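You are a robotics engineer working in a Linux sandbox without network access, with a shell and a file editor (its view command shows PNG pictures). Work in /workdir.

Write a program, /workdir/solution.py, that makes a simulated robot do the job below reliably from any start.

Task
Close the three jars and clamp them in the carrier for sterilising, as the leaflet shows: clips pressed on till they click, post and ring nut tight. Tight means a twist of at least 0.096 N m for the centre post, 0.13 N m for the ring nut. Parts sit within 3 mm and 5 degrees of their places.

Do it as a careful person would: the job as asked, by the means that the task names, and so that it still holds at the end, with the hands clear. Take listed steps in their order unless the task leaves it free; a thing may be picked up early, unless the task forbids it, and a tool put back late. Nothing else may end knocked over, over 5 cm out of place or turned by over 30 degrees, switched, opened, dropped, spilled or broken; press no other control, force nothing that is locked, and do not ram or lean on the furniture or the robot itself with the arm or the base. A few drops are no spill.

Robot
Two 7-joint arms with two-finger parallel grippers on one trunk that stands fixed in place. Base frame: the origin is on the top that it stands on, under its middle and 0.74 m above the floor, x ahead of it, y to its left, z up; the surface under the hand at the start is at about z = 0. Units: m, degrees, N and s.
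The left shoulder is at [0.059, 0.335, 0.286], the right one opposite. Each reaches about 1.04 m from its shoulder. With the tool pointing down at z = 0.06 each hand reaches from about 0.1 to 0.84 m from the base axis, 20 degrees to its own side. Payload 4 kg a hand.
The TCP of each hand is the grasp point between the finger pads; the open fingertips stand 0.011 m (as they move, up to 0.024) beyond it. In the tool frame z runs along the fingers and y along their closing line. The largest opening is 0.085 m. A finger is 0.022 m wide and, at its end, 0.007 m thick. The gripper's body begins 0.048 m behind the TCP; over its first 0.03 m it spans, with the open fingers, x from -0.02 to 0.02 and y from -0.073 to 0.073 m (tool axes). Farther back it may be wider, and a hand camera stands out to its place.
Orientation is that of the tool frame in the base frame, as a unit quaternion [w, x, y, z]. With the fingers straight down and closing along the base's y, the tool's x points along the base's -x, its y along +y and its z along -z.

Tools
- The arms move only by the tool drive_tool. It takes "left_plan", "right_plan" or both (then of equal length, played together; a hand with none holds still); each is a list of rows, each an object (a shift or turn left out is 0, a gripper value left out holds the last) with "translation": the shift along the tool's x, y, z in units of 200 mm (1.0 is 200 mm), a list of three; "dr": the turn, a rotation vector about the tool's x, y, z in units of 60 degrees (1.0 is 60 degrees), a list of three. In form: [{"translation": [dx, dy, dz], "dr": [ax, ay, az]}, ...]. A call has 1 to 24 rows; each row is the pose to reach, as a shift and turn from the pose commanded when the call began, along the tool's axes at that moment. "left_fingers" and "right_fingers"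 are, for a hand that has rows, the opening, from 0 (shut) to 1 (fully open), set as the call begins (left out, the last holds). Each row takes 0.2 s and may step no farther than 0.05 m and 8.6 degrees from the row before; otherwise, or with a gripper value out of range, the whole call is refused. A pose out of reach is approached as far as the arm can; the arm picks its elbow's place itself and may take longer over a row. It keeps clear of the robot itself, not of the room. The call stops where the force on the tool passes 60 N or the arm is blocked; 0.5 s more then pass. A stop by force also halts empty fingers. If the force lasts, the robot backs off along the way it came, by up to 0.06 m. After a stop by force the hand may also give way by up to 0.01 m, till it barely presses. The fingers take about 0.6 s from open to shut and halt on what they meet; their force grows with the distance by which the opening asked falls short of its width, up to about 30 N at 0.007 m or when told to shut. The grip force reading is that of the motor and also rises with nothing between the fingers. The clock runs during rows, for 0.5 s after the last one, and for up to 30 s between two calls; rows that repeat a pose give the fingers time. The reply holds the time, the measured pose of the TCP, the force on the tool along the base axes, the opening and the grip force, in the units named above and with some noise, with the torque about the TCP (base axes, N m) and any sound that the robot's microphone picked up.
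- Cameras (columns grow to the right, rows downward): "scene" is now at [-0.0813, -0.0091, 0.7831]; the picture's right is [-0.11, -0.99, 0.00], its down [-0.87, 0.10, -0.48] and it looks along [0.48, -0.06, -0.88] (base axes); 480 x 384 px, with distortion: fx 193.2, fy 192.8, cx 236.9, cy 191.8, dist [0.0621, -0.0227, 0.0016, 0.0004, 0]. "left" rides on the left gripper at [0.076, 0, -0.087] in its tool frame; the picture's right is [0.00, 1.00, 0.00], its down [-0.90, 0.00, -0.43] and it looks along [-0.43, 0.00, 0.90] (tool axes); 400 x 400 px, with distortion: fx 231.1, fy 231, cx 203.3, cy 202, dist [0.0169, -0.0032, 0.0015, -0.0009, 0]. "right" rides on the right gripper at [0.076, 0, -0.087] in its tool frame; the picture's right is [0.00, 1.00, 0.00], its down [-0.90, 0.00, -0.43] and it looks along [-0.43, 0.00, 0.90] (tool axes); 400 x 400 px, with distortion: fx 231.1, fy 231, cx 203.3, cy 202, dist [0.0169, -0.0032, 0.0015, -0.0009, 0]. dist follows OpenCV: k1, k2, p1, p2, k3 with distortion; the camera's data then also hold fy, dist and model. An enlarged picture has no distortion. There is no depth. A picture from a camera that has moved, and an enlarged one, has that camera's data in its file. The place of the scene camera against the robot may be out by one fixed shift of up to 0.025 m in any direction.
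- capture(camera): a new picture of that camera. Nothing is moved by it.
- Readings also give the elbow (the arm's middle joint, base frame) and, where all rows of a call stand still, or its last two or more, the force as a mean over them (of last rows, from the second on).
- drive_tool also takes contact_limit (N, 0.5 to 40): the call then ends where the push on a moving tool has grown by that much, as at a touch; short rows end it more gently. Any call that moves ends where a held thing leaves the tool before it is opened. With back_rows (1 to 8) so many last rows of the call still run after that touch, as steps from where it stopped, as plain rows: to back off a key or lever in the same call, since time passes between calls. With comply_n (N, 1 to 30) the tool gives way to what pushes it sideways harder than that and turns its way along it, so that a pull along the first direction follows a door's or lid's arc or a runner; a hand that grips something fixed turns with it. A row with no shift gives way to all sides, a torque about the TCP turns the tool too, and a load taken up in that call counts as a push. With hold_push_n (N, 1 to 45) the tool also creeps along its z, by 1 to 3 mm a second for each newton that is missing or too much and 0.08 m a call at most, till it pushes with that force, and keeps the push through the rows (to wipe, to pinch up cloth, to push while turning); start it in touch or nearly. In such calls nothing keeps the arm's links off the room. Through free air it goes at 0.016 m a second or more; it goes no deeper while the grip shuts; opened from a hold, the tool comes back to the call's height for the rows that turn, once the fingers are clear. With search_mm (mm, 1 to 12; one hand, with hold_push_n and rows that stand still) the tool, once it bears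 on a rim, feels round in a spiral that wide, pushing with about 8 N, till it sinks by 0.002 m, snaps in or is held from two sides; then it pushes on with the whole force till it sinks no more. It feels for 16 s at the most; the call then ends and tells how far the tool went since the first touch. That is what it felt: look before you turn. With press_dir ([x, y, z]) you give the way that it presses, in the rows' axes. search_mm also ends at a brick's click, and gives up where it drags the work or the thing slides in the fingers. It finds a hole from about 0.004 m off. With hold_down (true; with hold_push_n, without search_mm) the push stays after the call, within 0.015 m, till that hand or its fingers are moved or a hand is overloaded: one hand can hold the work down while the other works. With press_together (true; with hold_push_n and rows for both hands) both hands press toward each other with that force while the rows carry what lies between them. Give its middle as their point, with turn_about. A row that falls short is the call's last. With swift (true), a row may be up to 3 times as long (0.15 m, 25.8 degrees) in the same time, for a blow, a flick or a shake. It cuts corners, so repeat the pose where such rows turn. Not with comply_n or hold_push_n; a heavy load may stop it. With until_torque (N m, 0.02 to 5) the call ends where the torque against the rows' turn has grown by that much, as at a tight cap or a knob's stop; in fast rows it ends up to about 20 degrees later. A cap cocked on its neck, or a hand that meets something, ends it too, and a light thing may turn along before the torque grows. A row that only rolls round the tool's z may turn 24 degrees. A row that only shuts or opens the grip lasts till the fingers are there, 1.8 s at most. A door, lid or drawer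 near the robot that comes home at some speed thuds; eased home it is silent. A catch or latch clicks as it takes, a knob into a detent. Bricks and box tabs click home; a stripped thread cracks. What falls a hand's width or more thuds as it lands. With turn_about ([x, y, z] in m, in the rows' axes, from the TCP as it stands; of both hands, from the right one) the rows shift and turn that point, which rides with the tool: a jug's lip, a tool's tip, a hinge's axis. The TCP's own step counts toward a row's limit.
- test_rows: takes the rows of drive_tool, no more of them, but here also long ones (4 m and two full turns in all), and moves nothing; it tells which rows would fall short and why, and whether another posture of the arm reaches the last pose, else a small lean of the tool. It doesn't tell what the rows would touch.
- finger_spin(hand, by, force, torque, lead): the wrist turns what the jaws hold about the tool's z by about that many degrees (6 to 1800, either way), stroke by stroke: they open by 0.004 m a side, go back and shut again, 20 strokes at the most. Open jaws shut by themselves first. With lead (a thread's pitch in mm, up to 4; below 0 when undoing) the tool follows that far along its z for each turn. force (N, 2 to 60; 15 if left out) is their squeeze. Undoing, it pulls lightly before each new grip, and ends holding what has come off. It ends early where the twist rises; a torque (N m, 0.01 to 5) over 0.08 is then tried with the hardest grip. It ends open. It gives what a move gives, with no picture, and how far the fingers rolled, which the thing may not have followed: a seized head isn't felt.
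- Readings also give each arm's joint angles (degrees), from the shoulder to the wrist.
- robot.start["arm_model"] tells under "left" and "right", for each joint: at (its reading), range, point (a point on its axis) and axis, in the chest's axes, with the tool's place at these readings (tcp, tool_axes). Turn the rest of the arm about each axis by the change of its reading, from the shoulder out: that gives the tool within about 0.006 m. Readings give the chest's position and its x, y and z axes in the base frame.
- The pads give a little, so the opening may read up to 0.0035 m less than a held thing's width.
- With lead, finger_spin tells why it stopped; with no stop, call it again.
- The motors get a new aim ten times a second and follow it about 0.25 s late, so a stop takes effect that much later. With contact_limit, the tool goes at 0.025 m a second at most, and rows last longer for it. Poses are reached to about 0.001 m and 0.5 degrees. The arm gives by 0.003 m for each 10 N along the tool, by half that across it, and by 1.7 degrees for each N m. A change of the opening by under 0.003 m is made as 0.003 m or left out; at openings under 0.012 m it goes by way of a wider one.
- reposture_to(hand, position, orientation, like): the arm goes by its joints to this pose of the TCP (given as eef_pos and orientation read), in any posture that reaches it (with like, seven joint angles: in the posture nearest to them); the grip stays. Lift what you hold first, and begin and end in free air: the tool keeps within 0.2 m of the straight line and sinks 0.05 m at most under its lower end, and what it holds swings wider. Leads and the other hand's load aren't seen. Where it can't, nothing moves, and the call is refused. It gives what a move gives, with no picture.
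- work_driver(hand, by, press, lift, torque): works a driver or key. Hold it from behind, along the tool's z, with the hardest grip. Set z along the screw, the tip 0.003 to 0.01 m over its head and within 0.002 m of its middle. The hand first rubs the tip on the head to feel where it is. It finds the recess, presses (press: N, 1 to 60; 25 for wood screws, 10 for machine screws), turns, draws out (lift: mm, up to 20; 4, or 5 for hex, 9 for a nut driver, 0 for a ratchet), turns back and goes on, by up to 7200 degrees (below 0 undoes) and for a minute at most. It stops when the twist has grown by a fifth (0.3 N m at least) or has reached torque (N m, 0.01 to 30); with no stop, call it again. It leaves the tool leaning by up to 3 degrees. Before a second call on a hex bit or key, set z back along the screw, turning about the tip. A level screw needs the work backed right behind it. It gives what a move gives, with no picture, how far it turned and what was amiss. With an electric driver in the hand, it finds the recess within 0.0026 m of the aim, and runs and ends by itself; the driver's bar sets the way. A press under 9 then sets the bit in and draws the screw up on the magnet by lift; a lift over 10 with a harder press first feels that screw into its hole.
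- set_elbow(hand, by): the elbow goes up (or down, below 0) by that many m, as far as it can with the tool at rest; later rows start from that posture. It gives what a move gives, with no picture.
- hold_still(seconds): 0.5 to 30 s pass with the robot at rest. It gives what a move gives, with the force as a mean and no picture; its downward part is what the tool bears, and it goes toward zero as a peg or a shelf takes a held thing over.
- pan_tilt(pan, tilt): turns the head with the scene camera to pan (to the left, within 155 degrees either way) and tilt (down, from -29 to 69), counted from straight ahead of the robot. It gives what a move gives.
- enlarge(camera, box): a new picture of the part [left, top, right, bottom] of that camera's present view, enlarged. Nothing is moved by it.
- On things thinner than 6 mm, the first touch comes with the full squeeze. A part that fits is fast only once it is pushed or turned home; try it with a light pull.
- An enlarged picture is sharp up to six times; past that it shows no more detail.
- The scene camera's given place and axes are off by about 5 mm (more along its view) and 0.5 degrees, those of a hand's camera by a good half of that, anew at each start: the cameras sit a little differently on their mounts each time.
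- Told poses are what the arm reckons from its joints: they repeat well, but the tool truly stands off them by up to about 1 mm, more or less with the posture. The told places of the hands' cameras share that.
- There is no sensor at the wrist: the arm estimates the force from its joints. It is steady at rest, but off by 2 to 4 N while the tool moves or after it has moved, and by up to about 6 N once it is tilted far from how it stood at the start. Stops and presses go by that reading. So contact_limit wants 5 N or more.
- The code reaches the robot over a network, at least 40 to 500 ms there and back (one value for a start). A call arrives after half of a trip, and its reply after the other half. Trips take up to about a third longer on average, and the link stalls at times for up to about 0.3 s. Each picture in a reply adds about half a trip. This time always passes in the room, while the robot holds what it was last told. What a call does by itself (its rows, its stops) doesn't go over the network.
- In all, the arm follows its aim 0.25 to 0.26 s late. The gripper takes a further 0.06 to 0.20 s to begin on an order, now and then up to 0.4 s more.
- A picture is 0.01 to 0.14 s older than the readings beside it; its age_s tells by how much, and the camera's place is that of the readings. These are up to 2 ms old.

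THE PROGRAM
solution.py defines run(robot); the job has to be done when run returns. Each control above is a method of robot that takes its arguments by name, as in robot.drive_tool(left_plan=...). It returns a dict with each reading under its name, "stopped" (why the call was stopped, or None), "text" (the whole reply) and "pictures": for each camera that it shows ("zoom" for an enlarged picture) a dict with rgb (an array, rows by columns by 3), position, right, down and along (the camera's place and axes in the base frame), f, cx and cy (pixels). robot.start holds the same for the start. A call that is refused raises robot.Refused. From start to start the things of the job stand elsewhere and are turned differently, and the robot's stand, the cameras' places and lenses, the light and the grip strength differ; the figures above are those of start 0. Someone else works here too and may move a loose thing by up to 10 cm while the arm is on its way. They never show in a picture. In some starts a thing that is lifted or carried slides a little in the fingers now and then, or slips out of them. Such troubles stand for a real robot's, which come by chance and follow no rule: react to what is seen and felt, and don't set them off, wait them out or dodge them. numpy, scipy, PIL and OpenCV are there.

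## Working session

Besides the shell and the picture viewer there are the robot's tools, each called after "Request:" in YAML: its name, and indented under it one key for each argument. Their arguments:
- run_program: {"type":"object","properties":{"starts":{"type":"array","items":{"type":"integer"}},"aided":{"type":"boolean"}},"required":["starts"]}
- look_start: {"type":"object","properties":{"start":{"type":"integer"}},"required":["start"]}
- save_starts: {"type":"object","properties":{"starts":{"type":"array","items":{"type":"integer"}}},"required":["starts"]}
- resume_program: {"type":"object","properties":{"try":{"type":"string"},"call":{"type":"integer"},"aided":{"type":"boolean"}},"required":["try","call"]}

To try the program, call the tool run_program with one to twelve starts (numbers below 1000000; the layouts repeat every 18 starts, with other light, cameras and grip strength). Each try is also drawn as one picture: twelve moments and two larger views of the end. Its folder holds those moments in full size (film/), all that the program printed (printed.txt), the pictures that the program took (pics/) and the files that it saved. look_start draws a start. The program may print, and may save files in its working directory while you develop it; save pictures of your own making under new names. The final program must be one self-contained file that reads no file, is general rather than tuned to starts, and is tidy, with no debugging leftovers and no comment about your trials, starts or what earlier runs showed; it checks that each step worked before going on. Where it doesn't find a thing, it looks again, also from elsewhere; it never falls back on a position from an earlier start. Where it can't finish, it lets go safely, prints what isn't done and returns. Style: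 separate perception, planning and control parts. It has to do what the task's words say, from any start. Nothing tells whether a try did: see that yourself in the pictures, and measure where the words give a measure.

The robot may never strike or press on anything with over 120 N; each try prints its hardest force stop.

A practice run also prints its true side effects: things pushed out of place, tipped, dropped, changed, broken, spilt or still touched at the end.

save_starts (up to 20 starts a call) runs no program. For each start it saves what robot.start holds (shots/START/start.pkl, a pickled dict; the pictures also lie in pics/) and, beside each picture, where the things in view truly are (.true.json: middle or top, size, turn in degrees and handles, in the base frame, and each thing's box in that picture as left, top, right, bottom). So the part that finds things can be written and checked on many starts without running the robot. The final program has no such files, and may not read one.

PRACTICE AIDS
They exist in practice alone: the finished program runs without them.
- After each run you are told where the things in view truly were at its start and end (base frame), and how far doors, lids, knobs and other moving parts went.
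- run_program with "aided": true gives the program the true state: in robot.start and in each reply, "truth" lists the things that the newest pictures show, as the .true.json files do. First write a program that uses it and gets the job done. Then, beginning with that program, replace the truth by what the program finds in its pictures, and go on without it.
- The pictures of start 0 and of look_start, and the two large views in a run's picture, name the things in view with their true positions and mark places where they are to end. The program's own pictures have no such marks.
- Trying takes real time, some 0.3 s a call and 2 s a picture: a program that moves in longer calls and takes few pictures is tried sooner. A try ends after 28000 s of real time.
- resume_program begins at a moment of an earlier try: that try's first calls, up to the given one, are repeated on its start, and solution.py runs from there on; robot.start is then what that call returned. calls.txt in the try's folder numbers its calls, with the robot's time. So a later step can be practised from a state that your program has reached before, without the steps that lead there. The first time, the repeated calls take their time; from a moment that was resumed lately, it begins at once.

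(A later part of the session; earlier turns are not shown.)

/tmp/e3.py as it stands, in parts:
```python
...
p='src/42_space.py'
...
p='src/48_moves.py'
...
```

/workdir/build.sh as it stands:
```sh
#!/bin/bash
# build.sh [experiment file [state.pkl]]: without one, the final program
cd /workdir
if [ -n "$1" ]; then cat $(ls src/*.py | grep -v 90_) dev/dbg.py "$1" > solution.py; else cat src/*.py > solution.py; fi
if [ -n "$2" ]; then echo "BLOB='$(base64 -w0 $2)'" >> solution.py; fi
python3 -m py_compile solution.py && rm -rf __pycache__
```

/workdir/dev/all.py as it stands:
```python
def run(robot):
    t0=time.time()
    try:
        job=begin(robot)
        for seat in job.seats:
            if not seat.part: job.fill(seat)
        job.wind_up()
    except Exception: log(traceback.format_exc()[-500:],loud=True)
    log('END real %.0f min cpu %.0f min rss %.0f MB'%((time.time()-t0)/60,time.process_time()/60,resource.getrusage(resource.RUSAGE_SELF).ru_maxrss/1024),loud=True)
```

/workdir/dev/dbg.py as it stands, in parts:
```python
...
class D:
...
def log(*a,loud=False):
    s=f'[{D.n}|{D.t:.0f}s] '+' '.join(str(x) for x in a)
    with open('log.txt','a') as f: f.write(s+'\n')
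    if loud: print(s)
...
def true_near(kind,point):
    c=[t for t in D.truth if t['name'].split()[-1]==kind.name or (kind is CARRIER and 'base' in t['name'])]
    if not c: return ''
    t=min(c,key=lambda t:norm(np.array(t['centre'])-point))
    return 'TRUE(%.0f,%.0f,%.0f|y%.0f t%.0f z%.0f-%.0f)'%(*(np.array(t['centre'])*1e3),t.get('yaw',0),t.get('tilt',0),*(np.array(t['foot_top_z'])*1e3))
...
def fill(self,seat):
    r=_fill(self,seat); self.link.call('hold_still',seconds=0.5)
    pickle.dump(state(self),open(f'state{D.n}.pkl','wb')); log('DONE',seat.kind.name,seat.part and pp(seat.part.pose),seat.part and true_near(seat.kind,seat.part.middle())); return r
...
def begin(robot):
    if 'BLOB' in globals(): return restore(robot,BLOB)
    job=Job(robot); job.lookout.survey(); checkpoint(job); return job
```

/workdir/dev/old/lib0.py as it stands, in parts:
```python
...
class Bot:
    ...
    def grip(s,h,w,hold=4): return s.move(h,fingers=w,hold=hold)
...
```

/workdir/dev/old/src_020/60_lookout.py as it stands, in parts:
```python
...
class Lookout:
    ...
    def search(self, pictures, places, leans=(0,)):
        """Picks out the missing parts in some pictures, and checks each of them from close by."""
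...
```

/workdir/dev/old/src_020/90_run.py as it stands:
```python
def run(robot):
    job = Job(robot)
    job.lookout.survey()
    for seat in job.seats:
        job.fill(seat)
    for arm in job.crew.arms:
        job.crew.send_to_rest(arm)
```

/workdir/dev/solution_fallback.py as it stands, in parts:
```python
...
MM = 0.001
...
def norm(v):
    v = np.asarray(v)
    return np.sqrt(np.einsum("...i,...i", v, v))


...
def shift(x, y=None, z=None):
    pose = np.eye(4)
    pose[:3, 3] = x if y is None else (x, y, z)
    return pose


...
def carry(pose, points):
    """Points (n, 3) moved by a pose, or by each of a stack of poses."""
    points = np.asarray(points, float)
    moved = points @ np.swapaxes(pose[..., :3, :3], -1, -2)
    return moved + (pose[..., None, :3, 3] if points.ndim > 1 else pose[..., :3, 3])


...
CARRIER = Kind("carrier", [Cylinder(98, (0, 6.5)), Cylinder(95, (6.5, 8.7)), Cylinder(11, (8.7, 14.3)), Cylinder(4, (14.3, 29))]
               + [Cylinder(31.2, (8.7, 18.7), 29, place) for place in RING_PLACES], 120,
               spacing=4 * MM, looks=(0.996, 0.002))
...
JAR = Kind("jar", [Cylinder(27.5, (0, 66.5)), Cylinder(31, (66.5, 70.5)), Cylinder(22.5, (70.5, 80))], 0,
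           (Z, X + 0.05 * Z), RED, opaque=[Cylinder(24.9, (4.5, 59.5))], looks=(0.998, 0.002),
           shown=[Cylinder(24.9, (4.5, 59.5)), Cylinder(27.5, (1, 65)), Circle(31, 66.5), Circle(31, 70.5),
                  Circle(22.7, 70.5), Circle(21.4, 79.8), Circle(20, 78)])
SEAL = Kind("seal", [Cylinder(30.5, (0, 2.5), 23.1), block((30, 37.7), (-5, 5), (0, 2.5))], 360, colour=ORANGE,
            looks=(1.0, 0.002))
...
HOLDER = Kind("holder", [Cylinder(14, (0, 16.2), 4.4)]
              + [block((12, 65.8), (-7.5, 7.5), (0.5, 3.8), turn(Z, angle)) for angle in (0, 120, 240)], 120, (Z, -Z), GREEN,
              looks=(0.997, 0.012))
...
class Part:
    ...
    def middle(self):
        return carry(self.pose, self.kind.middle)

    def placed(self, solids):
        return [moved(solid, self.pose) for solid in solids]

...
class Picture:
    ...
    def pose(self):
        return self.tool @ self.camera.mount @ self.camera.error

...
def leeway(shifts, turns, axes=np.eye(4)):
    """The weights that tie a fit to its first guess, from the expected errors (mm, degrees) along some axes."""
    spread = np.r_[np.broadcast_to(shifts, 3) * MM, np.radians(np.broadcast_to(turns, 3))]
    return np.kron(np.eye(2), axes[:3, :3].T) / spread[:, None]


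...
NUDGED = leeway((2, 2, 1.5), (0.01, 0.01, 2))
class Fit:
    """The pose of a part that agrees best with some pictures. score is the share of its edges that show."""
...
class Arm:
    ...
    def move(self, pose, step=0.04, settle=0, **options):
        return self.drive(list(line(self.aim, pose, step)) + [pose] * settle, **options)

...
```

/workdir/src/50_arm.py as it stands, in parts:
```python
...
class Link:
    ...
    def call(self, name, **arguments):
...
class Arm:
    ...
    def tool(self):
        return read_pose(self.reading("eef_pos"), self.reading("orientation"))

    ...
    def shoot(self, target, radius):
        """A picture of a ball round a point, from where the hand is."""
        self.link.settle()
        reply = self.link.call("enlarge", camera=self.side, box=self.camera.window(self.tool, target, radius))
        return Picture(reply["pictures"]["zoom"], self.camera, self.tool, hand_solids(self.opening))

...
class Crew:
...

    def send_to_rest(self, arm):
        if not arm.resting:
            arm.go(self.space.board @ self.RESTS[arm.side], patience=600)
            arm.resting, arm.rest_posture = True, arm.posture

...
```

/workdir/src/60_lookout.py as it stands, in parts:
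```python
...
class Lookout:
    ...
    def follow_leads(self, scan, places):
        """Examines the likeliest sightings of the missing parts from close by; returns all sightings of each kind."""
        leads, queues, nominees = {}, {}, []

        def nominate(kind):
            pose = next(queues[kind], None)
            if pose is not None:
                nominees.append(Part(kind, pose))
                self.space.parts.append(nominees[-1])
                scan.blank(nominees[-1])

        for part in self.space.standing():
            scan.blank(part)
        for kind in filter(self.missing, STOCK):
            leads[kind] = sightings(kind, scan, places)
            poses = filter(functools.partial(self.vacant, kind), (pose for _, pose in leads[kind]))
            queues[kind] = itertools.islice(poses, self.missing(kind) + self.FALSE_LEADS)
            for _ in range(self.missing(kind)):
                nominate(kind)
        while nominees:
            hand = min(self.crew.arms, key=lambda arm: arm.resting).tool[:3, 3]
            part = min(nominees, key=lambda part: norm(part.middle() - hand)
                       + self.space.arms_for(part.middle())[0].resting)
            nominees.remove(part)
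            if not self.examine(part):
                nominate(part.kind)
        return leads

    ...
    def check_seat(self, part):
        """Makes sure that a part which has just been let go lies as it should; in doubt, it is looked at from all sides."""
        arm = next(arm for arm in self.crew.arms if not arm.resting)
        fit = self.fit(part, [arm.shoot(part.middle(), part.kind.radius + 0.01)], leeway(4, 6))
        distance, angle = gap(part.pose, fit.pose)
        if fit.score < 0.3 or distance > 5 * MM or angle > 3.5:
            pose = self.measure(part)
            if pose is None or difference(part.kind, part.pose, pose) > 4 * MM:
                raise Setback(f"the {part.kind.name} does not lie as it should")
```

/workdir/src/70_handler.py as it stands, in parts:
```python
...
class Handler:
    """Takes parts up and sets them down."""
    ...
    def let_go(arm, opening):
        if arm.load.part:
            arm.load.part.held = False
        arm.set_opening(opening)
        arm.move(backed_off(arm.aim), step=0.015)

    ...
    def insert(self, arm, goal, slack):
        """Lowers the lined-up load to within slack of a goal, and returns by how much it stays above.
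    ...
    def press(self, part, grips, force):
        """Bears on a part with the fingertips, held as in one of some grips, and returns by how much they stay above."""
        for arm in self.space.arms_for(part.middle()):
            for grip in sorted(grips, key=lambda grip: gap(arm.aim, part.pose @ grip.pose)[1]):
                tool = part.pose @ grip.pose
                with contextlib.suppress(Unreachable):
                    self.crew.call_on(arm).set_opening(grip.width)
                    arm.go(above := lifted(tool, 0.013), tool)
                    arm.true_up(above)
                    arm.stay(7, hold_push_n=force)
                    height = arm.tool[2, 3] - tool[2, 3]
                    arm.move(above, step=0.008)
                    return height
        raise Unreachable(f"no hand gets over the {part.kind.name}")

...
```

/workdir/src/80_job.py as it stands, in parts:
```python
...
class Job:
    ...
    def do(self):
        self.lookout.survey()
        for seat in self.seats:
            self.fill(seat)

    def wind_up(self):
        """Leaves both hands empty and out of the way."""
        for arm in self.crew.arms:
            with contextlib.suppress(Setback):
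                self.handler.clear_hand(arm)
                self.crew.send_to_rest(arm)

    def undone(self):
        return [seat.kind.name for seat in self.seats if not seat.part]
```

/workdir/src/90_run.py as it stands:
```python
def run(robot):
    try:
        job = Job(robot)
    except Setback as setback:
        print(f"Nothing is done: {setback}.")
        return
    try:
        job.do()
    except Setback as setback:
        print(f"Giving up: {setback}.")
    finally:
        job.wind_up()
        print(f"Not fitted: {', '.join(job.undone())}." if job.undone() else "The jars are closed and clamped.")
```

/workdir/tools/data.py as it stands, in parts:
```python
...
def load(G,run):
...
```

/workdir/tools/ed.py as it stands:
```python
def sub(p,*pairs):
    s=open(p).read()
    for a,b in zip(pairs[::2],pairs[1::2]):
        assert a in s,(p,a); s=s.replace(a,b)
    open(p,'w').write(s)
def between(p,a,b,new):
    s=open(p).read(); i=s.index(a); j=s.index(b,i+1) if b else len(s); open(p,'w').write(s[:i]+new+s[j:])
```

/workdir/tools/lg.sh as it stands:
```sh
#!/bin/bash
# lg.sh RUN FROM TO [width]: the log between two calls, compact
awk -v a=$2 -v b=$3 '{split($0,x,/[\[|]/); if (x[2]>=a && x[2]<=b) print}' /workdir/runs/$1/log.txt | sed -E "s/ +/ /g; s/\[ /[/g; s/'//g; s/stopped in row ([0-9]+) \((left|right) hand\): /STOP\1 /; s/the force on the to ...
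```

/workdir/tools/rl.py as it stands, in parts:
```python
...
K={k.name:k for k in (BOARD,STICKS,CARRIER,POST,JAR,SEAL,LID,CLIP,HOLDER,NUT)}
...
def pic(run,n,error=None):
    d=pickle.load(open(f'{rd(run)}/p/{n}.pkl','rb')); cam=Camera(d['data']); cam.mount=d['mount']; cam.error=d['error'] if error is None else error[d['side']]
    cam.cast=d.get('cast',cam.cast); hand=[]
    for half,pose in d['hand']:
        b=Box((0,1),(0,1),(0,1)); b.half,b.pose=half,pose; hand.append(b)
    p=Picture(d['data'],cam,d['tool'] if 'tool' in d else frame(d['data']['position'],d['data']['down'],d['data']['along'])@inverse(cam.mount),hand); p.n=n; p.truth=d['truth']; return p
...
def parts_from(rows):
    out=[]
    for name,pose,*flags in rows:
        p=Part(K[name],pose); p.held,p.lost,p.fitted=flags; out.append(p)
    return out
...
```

```bash
cd /workdir && python3 - <<'EOF'
import sys; sys.path.insert(0,'tools')
from ed import *
sub('src/60_lookout.py',
'''        arm = next(arm for arm in self.crew.arms if not arm.resting)
        fit = self.fit(part, [arm.shoot(part.middle(), part.kind.radius + 0.01)], leeway(4, 6))''',
'''        fit = self.fit(part, [self.crew.at_work().shoot(part.middle(), part.kind.radius + 0.01)], leeway(4, 6))''',
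'hand = min(self.crew.arms, key=lambda arm: arm.resting).tool[:3, 3]','hand = self.crew.at_work().tool[:3, 3]')
sub('src/50_arm.py','''    def send_to_rest(self, arm):''','''    def at_work(self):
        return min(self.arms, key=lambda arm: arm.resting)

    def send_to_rest(self, arm):''')
EOF
cat > dev/exp_seal.py <<'EOF'
def peek(tag,part):
    D.job.link.call('capture',camera='scene'); log(tag,true_near(SEAL,part.middle()),true_near(JAR,part.middle()),loud=True)
_press=Handler.press
def press(self,part,grips,force):
    peek('before',part); r=_press(self,part,grips,force); peek('after %.1f'%(r*1e3),part); return r
Handler.press=press
def run(robot):
    try:
        job=begin(robot)
        for seat in job.seats:
            if not seat.part and seat.kind is SEAL: job.fill(seat)
    except Exception: log(traceback.format_exc()[-800:],loud=True)
EOF
./build.sh dev/exp_seal.py runs/023_start7/state462.pkl; sed -n '460,464p' runs/023_start7/calls.txt
```

```text
460 796.3 s hold_still
461 796.4 s enlarge
462 797.6 s hold_still
463 800.1 s drive_tool
464 805.7 s drive_tool
```

Request:
resume_program:
  try: "023_start7"
  call: 462
  aided: true

```text
start 7: the program ran to its end; ended at 966 s after 130 calls; force stops 0; side effects: none; picture: runs/024_start7/film.png
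truly, at the start (base frame, m): little coulis jar middle [0.221, 0.144, 0.05], turned 82.0 degrees; rubber seal middle [0.219, 0.235, 0.019], turned -90.0 degrees; glass lid middle [0.163, -0.253, 0.017], turned 122.0 degrees; little coulis jar middle [0.315, 0.13, 0.05], turned -90.0 degrees; rubber seal middle [0.315, 0.235, 0.019], turned -90.0 degrees; glass lid middle [0.315, -0.24, 0.018], turned -90.0 degrees; little coulis jar middle [0.449, 0.111, 0.05], turned -157.0 degrees; rubber seal middle [0.411, 0.235, 0.019], turned -90.0 degrees; glass lid middle [0.411, -0.24, 0.018], turned -90.0 degrees; three-armed holder middle [0.228, -0.13, 0.018], turned 90.0 degrees; spring clip middle [0.253, -0.41, 0.017], turned -32.0 degrees; spring clip middle [0.315, -0.345, 0.03], turned -90.0 degrees; spring clip middle [0.378, -0.341, 0.017], turned -169.0 degrees; centre post middle [0.205, 0.015, 0.072], turned -90.0 degrees; ring nut middle [0.167, 0.057, 0.014], turned 69.0 degrees; jar carrier leaflet middle [0.58, -0.22, 0.133], turned -90.0 degrees
truly, at the end (base frame, m): little coulis jar middle [0.384, -0.102, 0.059], turned 115.0 degrees; rubber seal middle [0.386, -0.106, 0.091], turned 31.0 degrees; glass lid middle [0.162, -0.253, 0.017], turned 122.0 degrees; little coulis jar middle [0.3, -0.054, 0.059], turned -119.0 degrees; rubber seal middle [0.296, -0.054, 0.091], turned -90.0 degrees; glass lid middle [0.315, -0.24, 0.018], turned -90.0 degrees; little coulis jar middle [0.384, -0.007, 0.059], turned 179.0 degrees; rubber seal middle [0.386, -0.004, 0.091], turned 152.0 degrees; glass lid middle [0.411, -0.24, 0.018], turned -90.0 degrees; three-armed holder middle [0.228, -0.13, 0.018], turned 90.0 degrees; spring clip middle [0.253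, -0.411, 0.016], turned -31.0 degrees; spring clip middle [0.315, -0.345, 0.03], turned -90.0 degrees; spring clip middle [0.378, -0.341, 0.017], turned -169.0 degrees; centre post middle [0.356, -0.055, 0.087], turned -98.0 degrees; ring nut middle [0.167, 0.057, 0.014], turned 69.0 degrees; carrier base middle [0.356, -0.055, 0.025], turned -90.0 degrees
[490|835s] before TRUE(387,-2,95|y151 t4 z92-98) TRUE(385,-6,59|y178 t0 z19-99)
[496|843s] !! drive_tool stopped in row 2 (left hand): the held thing left the tool; the commanded pose is now the measured o
[497|843s] after -0.6 TRUE(386,-3,91|y151 t0 z90-93) TRUE(384,-6,59|y178 t0 z19-99)
[498|843s] before TRUE(386,-3,91|y151 t0 z90-93) TRUE(384,-6,59|y178 t0 z19-99)
[503|852s] !! drive_tool stopped in row 2 (left hand): the held thing left the tool; the commanded pose is now the measured o
[504|852s] after -0.6 TRUE(386,-3,91|y151 t0 z90-93) TRUE(384,-6,59|y178 t0 z19-99)
[532|887s] before TRUE(295,-55,95|y-89 t4 z91-98) TRUE(299,-55,59|y-119 t0 z19-99)
[538|894s] after -0.7 TRUE(295,-55,91|y-89 t0 z90-93) TRUE(299,-55,59|y-119 t0 z19-99)
[539|894s] before TRUE(295,-55,91|y-89 t0 z90-93) TRUE(299,-55,59|y-119 t0 z19-99)
[546|909s] after -0.7 TRUE(295,-55,91|y-89 t0 z90-93) TRUE(299,-55,59|y-119 t0 z19-99)
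[576|947s] before TRUE(386,-105,93|y31 t0 z92-94) TRUE(384,-102,59|y115 t0 z19-99)
[582|955s] after -0.5 TRUE(386,-106,91|y31 t0 z90-93) TRUE(384,-102,59|y115 t0 z19-99)
[583|955s] before TRUE(386,-106,91|y31 t0 z90-93) TRUE(384,-102,59|y115 t0 z19-99)
[589|964s] after -0.6 TRUE(386,-106,91|y31 t0 z90-93) TRUE(384,-102,59|y115 t0 z19-99)
```

```bash
cd /workdir && tools/lg.sh 024_start7 484 507 150; python3 - <<'EOF'
import sys; sys.path.insert(0,'tools')
from ed import *
sub('src/70_handler.py','''                    arm.move(above, step=0.008)
                    return height''','''                    self.let_go(arm, grip.width + 4 * MM)
                    return height''')
EOF
```

```text
[485|828s] fit held_seal 0.72/273 c1.15 (385.6,-5.6,104.2|y61.3 t0.2) d [0. 0. 0.] 0.0 TRUE(388,-2,104|y151 t0 z102-105)
[485|828s] fit held_seal 0.72/272 c1.15 (385.7,-5.6,103.9|y61.2 t0.3) d [0. 0.1 -0.2] 0.4 TRUE(388,-2,104|y151 t0 z102-105)
[485|828s] line_up (385.0,-6.2,89.2|y61.0 t0.0) cpu 0.8
[486|829s] . drive l 2 [407.8 34.9 122. ] F [-1.2, -1.1, 0.5] Mz 0.15 o 0.0099 g 34.1 
[487|833s] . drive l 14 {cl: 20} [404. 27.6 114.7] F [-1.4, -0.1, 0.7] Mz 0.07 o 0.0099 g 34.3 
[488|834s] . drive l 1 {fingers: 0.259} [404.1 29. 113.3] F [-1.4, 1.1, -1.2] Mz 0.03 o 0.0221 g 0.1 
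[489|835s] . drive l 3 [398.5 18.5 157.5] F [-0.6, 1.4, -0.7] Mz -0.03 o 0.0221 g 0.0 
[490|835s] before TRUE(387,-2,95|y151 t4 z92-98) TRUE(385,-6,59|y178 t0 z19-99)
[491|836s] . drive l 1 {fingers: 0.612} [398.6 18.4 157.4] F [-0.6, 1.4, -0.8] Mz -0.03 o 0.052 g 0.1 
[492|838s] . drive l 7 [385.3 -4.9 126. ] F [-1.8, 0.6, 0.5] Mz 0.1 o 0.052 g 0.2 
[494|840s] . drive l 2 [384.8 -6.8 124.9] F [-0.8, 1.8, -0.3] Mz 0.08 o 0.052 g 0.1 
[495|842s] . drive l 7 {hold_push_n: 15} [385.2 -7.6 112. ] F [-2.5, 3.9, 16.2] Mz 0.2 o 0.0533 g 3.7 
[496|843s] . drive l 2 [385.1 -5.2 117.6] F [-0.3, 0.5, -2.5] Mz 0.09 o 0.052 g 0.0 [STOP2 the held thing left the tool
[496|843s] !! drive_tool STOP2 the held thing left the tool
[496|843s] posture [10.2, 51.3, -63.7, 96.7, 50.4, 65.7, -14.4]
[496|843s] press -0.6 mm above cpu 0.1
[497|843s] after -0.6 TRUE(386,-3,91|y151 t0 z90-93) TRUE(384,-6,59|y178 t0 z19-99)
[498|843s] before TRUE(386,-3,91|y151 t0 z90-93) TRUE(384,-6,59|y178 t0 z19-99)
[499|844s] . drive l 1 {fingers: 0.612} [385.1 -5.4 117.5] F [-0.4, 0.5, -2.5] Mz 0.08 o 0.052 g 0.1 
[500|848s] . drive l 14 [384.9 -6.1 125.3] F [-2.3, 0.4, -0.6] Mz 0.15 o 0.052 g 0.1 
[502|851s] . drive l 7 {hold_push_n: 15} [385.1 -6.5 112. ] F [-2.0, 3.6, 14.3] Mz 0.11 o 0.0533 g 3.2 
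[503|852s] . drive l 2 [384.9 -6.1 118.3] F [-1.3, 0.5, -0.8] Mz 0.14 o 0.052 g 0.1 [STOP2 the held thing left the tool
[503|852s] !! drive_tool STOP2 the held thing left the tool
[503|852s] posture [6.2, 62.8, -80.7, 96.6, 63.5, 78.6, 66.1]
[503|852s] press -0.6 mm above cpu 0.2
[504|852s] after -0.6 TRUE(386,-3,91|y151 t0 z90-93) TRUE(384,-6,59|y178 t0 z19-99)
[504|852s] check_seat
[506|853s] fit seal 0.65/253 c0.91 (385.2,-5.5,89.8|y61.3 t2.1) d [0.1 0.7 0.7] 2.1 TRUE(386,-3,91|y151 t0 z90-93)
[507|854s] DONE seal (385.0,-6.2,89.2|y61.0 t0.0) TRUE(386,-3,91|y151 t0 z90-93)
[507|854s] next_move left seal (319.3,235.1,18.0|y179.9 t0.0) w10/0 pitch 25->25 SEAT (299.7,-54.9,89.2|y-179.0 t0.0) cost 265 cpu 0.7
```

```bash
cd /workdir && cat > tools/sightcheck.py <<'EOF'
from rl import *
import re
def truth(p,name,near):
    c=[t for t in p.truth if t['name'].split()[-1]==name]
    return min(c,key=lambda t:norm(np.array(t['centre'])[:2]-near[:2])) if c else None
E={}
for r in sys.argv[1:]:
    run='023_start'+r
    fs=sorted(glob.glob(f'/workdir/runs/{run}/p/fit*.pkl'),key=lambda f:int(re.search(r'fit(\d+)_',f).group(1)))
    for f in fs:
        if 'held' in f: continue
        d=pickle.load(open(f,'rb')); parts=parts_from(d['parts']); held=[p for p in parts if p.held]
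        if not held or d['ties'].shape!=NUDGED.shape or not np.allclose(d['ties'],NUDGED): continue
        kind=K[d['kind']]; p=pic(run,d['pics'][0]); jt=truth(p,'base' if kind is CARRIER else 'post' if kind is HOLDER else kind.name,d['guess'][:3,3])
        if not jt: continue
        c=np.array(jt['centre'])
        bl=[s for q in parts if not q.lost and norm(q.middle()-carry(d['guess'],kind.middle))<q.kind.radius+0.1 for s in q.placed(q.kind.opaque)]
        fits=[Fit(kind,shift(o*2.5*MM)@d['guess'],[p],NUDGED,blockers=bl) for o in (0*X,X,-X,Y,-Y)]
        best=max(fits,key=lambda f:f.score*(1.05 if f is fits[0] else 1))
        e0=(fits[0].pose[:2,3]-c[:2])*1e3; e1=(best.pose[:2,3]-c[:2])*1e3
        if norm(e0-e1)>0.5 or fits[0].score<0.4: print(r,d['pics'][0],held[0].kind.name,kind.name,e0,'%.2f/%d'%(fits[0].score,fits[0].support),e1,'%.2f/%d'%(best.score,best.support))
        E.setdefault(held[0].kind.name,[]).append([norm(e0),norm(e1)])
for k,v in E.items(): print(k,len(v),np.round(np.mean(v,0),2).tolist(),np.round(np.max(v,0),2).tolist())
EOF
cd tools && export OMP_NUM_THREADS=1 && time python3 sightcheck.py 1 2 3 4 5 6 8 10 2>&1 | tail -60
```

```text
1 297 jar carrier [0.  0.1] 0.59/559 [1.3 0. ] 0.64/558
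1 407 seal jar [-0.1 -0.2] 0.36/189 [-0.1 -0.2] 0.36/189
1 536 seal jar [ 0.7 -0.8] 0.35/547 [ 0.9 -1.3] 0.37/531
1 636 lid jar [1.3 1.4] 0.38/506 [0.5 0. ] 0.56/431
2 488 lid jar [0.2 0.5] 0.51/506 [-0.1  0.1] 0.55/429
3 436 jar carrier [ 0.5 -0.7] 0.59/542 [ 1.9 -0.4] 0.63/532
3 608 lid jar [0.9 1.7] 0.43/420 [-0.6  0.3] 0.53/392
3 661 lid jar [ 3.2 -2.1] 0.47/511 [ 2.6 -1.5] 0.52/497
3 702 lid jar [ 0.3 -0.1] 0.46/323 [-0.7  0.6] 0.54/406
5 304 jar carrier [ 0.9 -0.1] 0.56/574 [ 1.9 -0.3] 0.60/574
5 359 jar carrier [ 1.4 -0.8] 0.50/370 [ 1.  -0.1] 0.58/372
5 441 seal jar [1.2 1.2] 0.49/14 [ 1.9 -0.5] 0.62/19
5 479 seal jar [ 2.8 -1.7] 0.33/549 [-0.1  0.5] 0.46/549
5 886 clip jar [1.2 0.6] 0.48/401 [0.3 0.6] 0.58/384
6 290 jar carrier [-0.5 -0.3] 0.60/560 [-1.1 -0.2] 0.63/556
8 387 jar carrier [-1.  -0.5] 0.49/469 [-2.6 -0.9] 0.53/465
8 614 lid jar [ 0.  -0.3] 0.48/496 [ 0.8 -0.2] 0.53/498
10 304 jar carrier [-0.  -0.3] 0.52/571 [-0.6  1.1] 0.57/571
10 767 holder post [-0.1 -0.1] 0.00/1 [-2.8  0.8] 0.64/14
post 8 [0.69, 0.69] [1.29, 1.29]
jar 19 [0.63, 0.94] [1.6, 2.75]
seal 32 [1.16, 1.1] [3.3, 3.32]
lid 26 [1.02, 0.9] [3.87, 2.97]
clip 25 [0.94, 0.92] [1.77, 1.77]
holder 10 [1.09, 1.37] [2.61, 2.94]
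nut 8 [1.46, 1.46] [3.1, 3.1]
real	1m0.012s
user	0m59.400s
sys	0m0.384s
```

```bash
cd /workdir && grep -h "END real" runs/023_*/log.txt; free -m; cat /sys/fs/cgroup/memory.max 2>/dev/null; nproc; df -h /workdir | tail -1; du -sh runs; python3 - <<'EOF'
import sys; sys.path.insert(0,'tools')
from ed import *
between('src/90_run.py','    try:\n        job.do()',None,'''    try:
        job.do()
    except Exception as trouble:
        print(f"Giving up: {trouble}.")
    job.wind_up()
    print(f"Not fitted: {', '.join(job.undone())}." if job.undone() else "The jars are closed and clamped.")
''')
EOF
./build.sh dev/all.py; python3 tools/lint.py | tail -5
```

```text
[1267|2068s] END real 65 min cpu 5 min rss 372 MB
[1003|1754s] END real 54 min cpu 3 min rss 374 MB
[1062|1806s] END real 59 min cpu 5 min rss 374 MB
[1299|2413s] END real 74 min cpu 8 min rss 374 MB
[1185|2047s] END real 65 min cpu 5 min rss 374 MB
[1017|1882s] END real 57 min cpu 4 min rss 374 MB
[1108|1884s] END real 57 min cpu 4 min rss 374 MB
[617|1032s] END real 28 min cpu 3 min rss 374 MB
[1169|1973s] END real 59 min cpu 5 min rss 369 MB
               total        used        free      shared  buff/cache   available
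Mem:            3984         390        3431          13         417        3594
Swap:              0           0           0
2
/dev/vda        252G  5.3G   76G   7% /
3.8G	runs
unused ['slanted']
unknown attributes ['Refused', 'start', 'vertices']
unread attributes []
lines 2571 longest 135 over 120: 30
```

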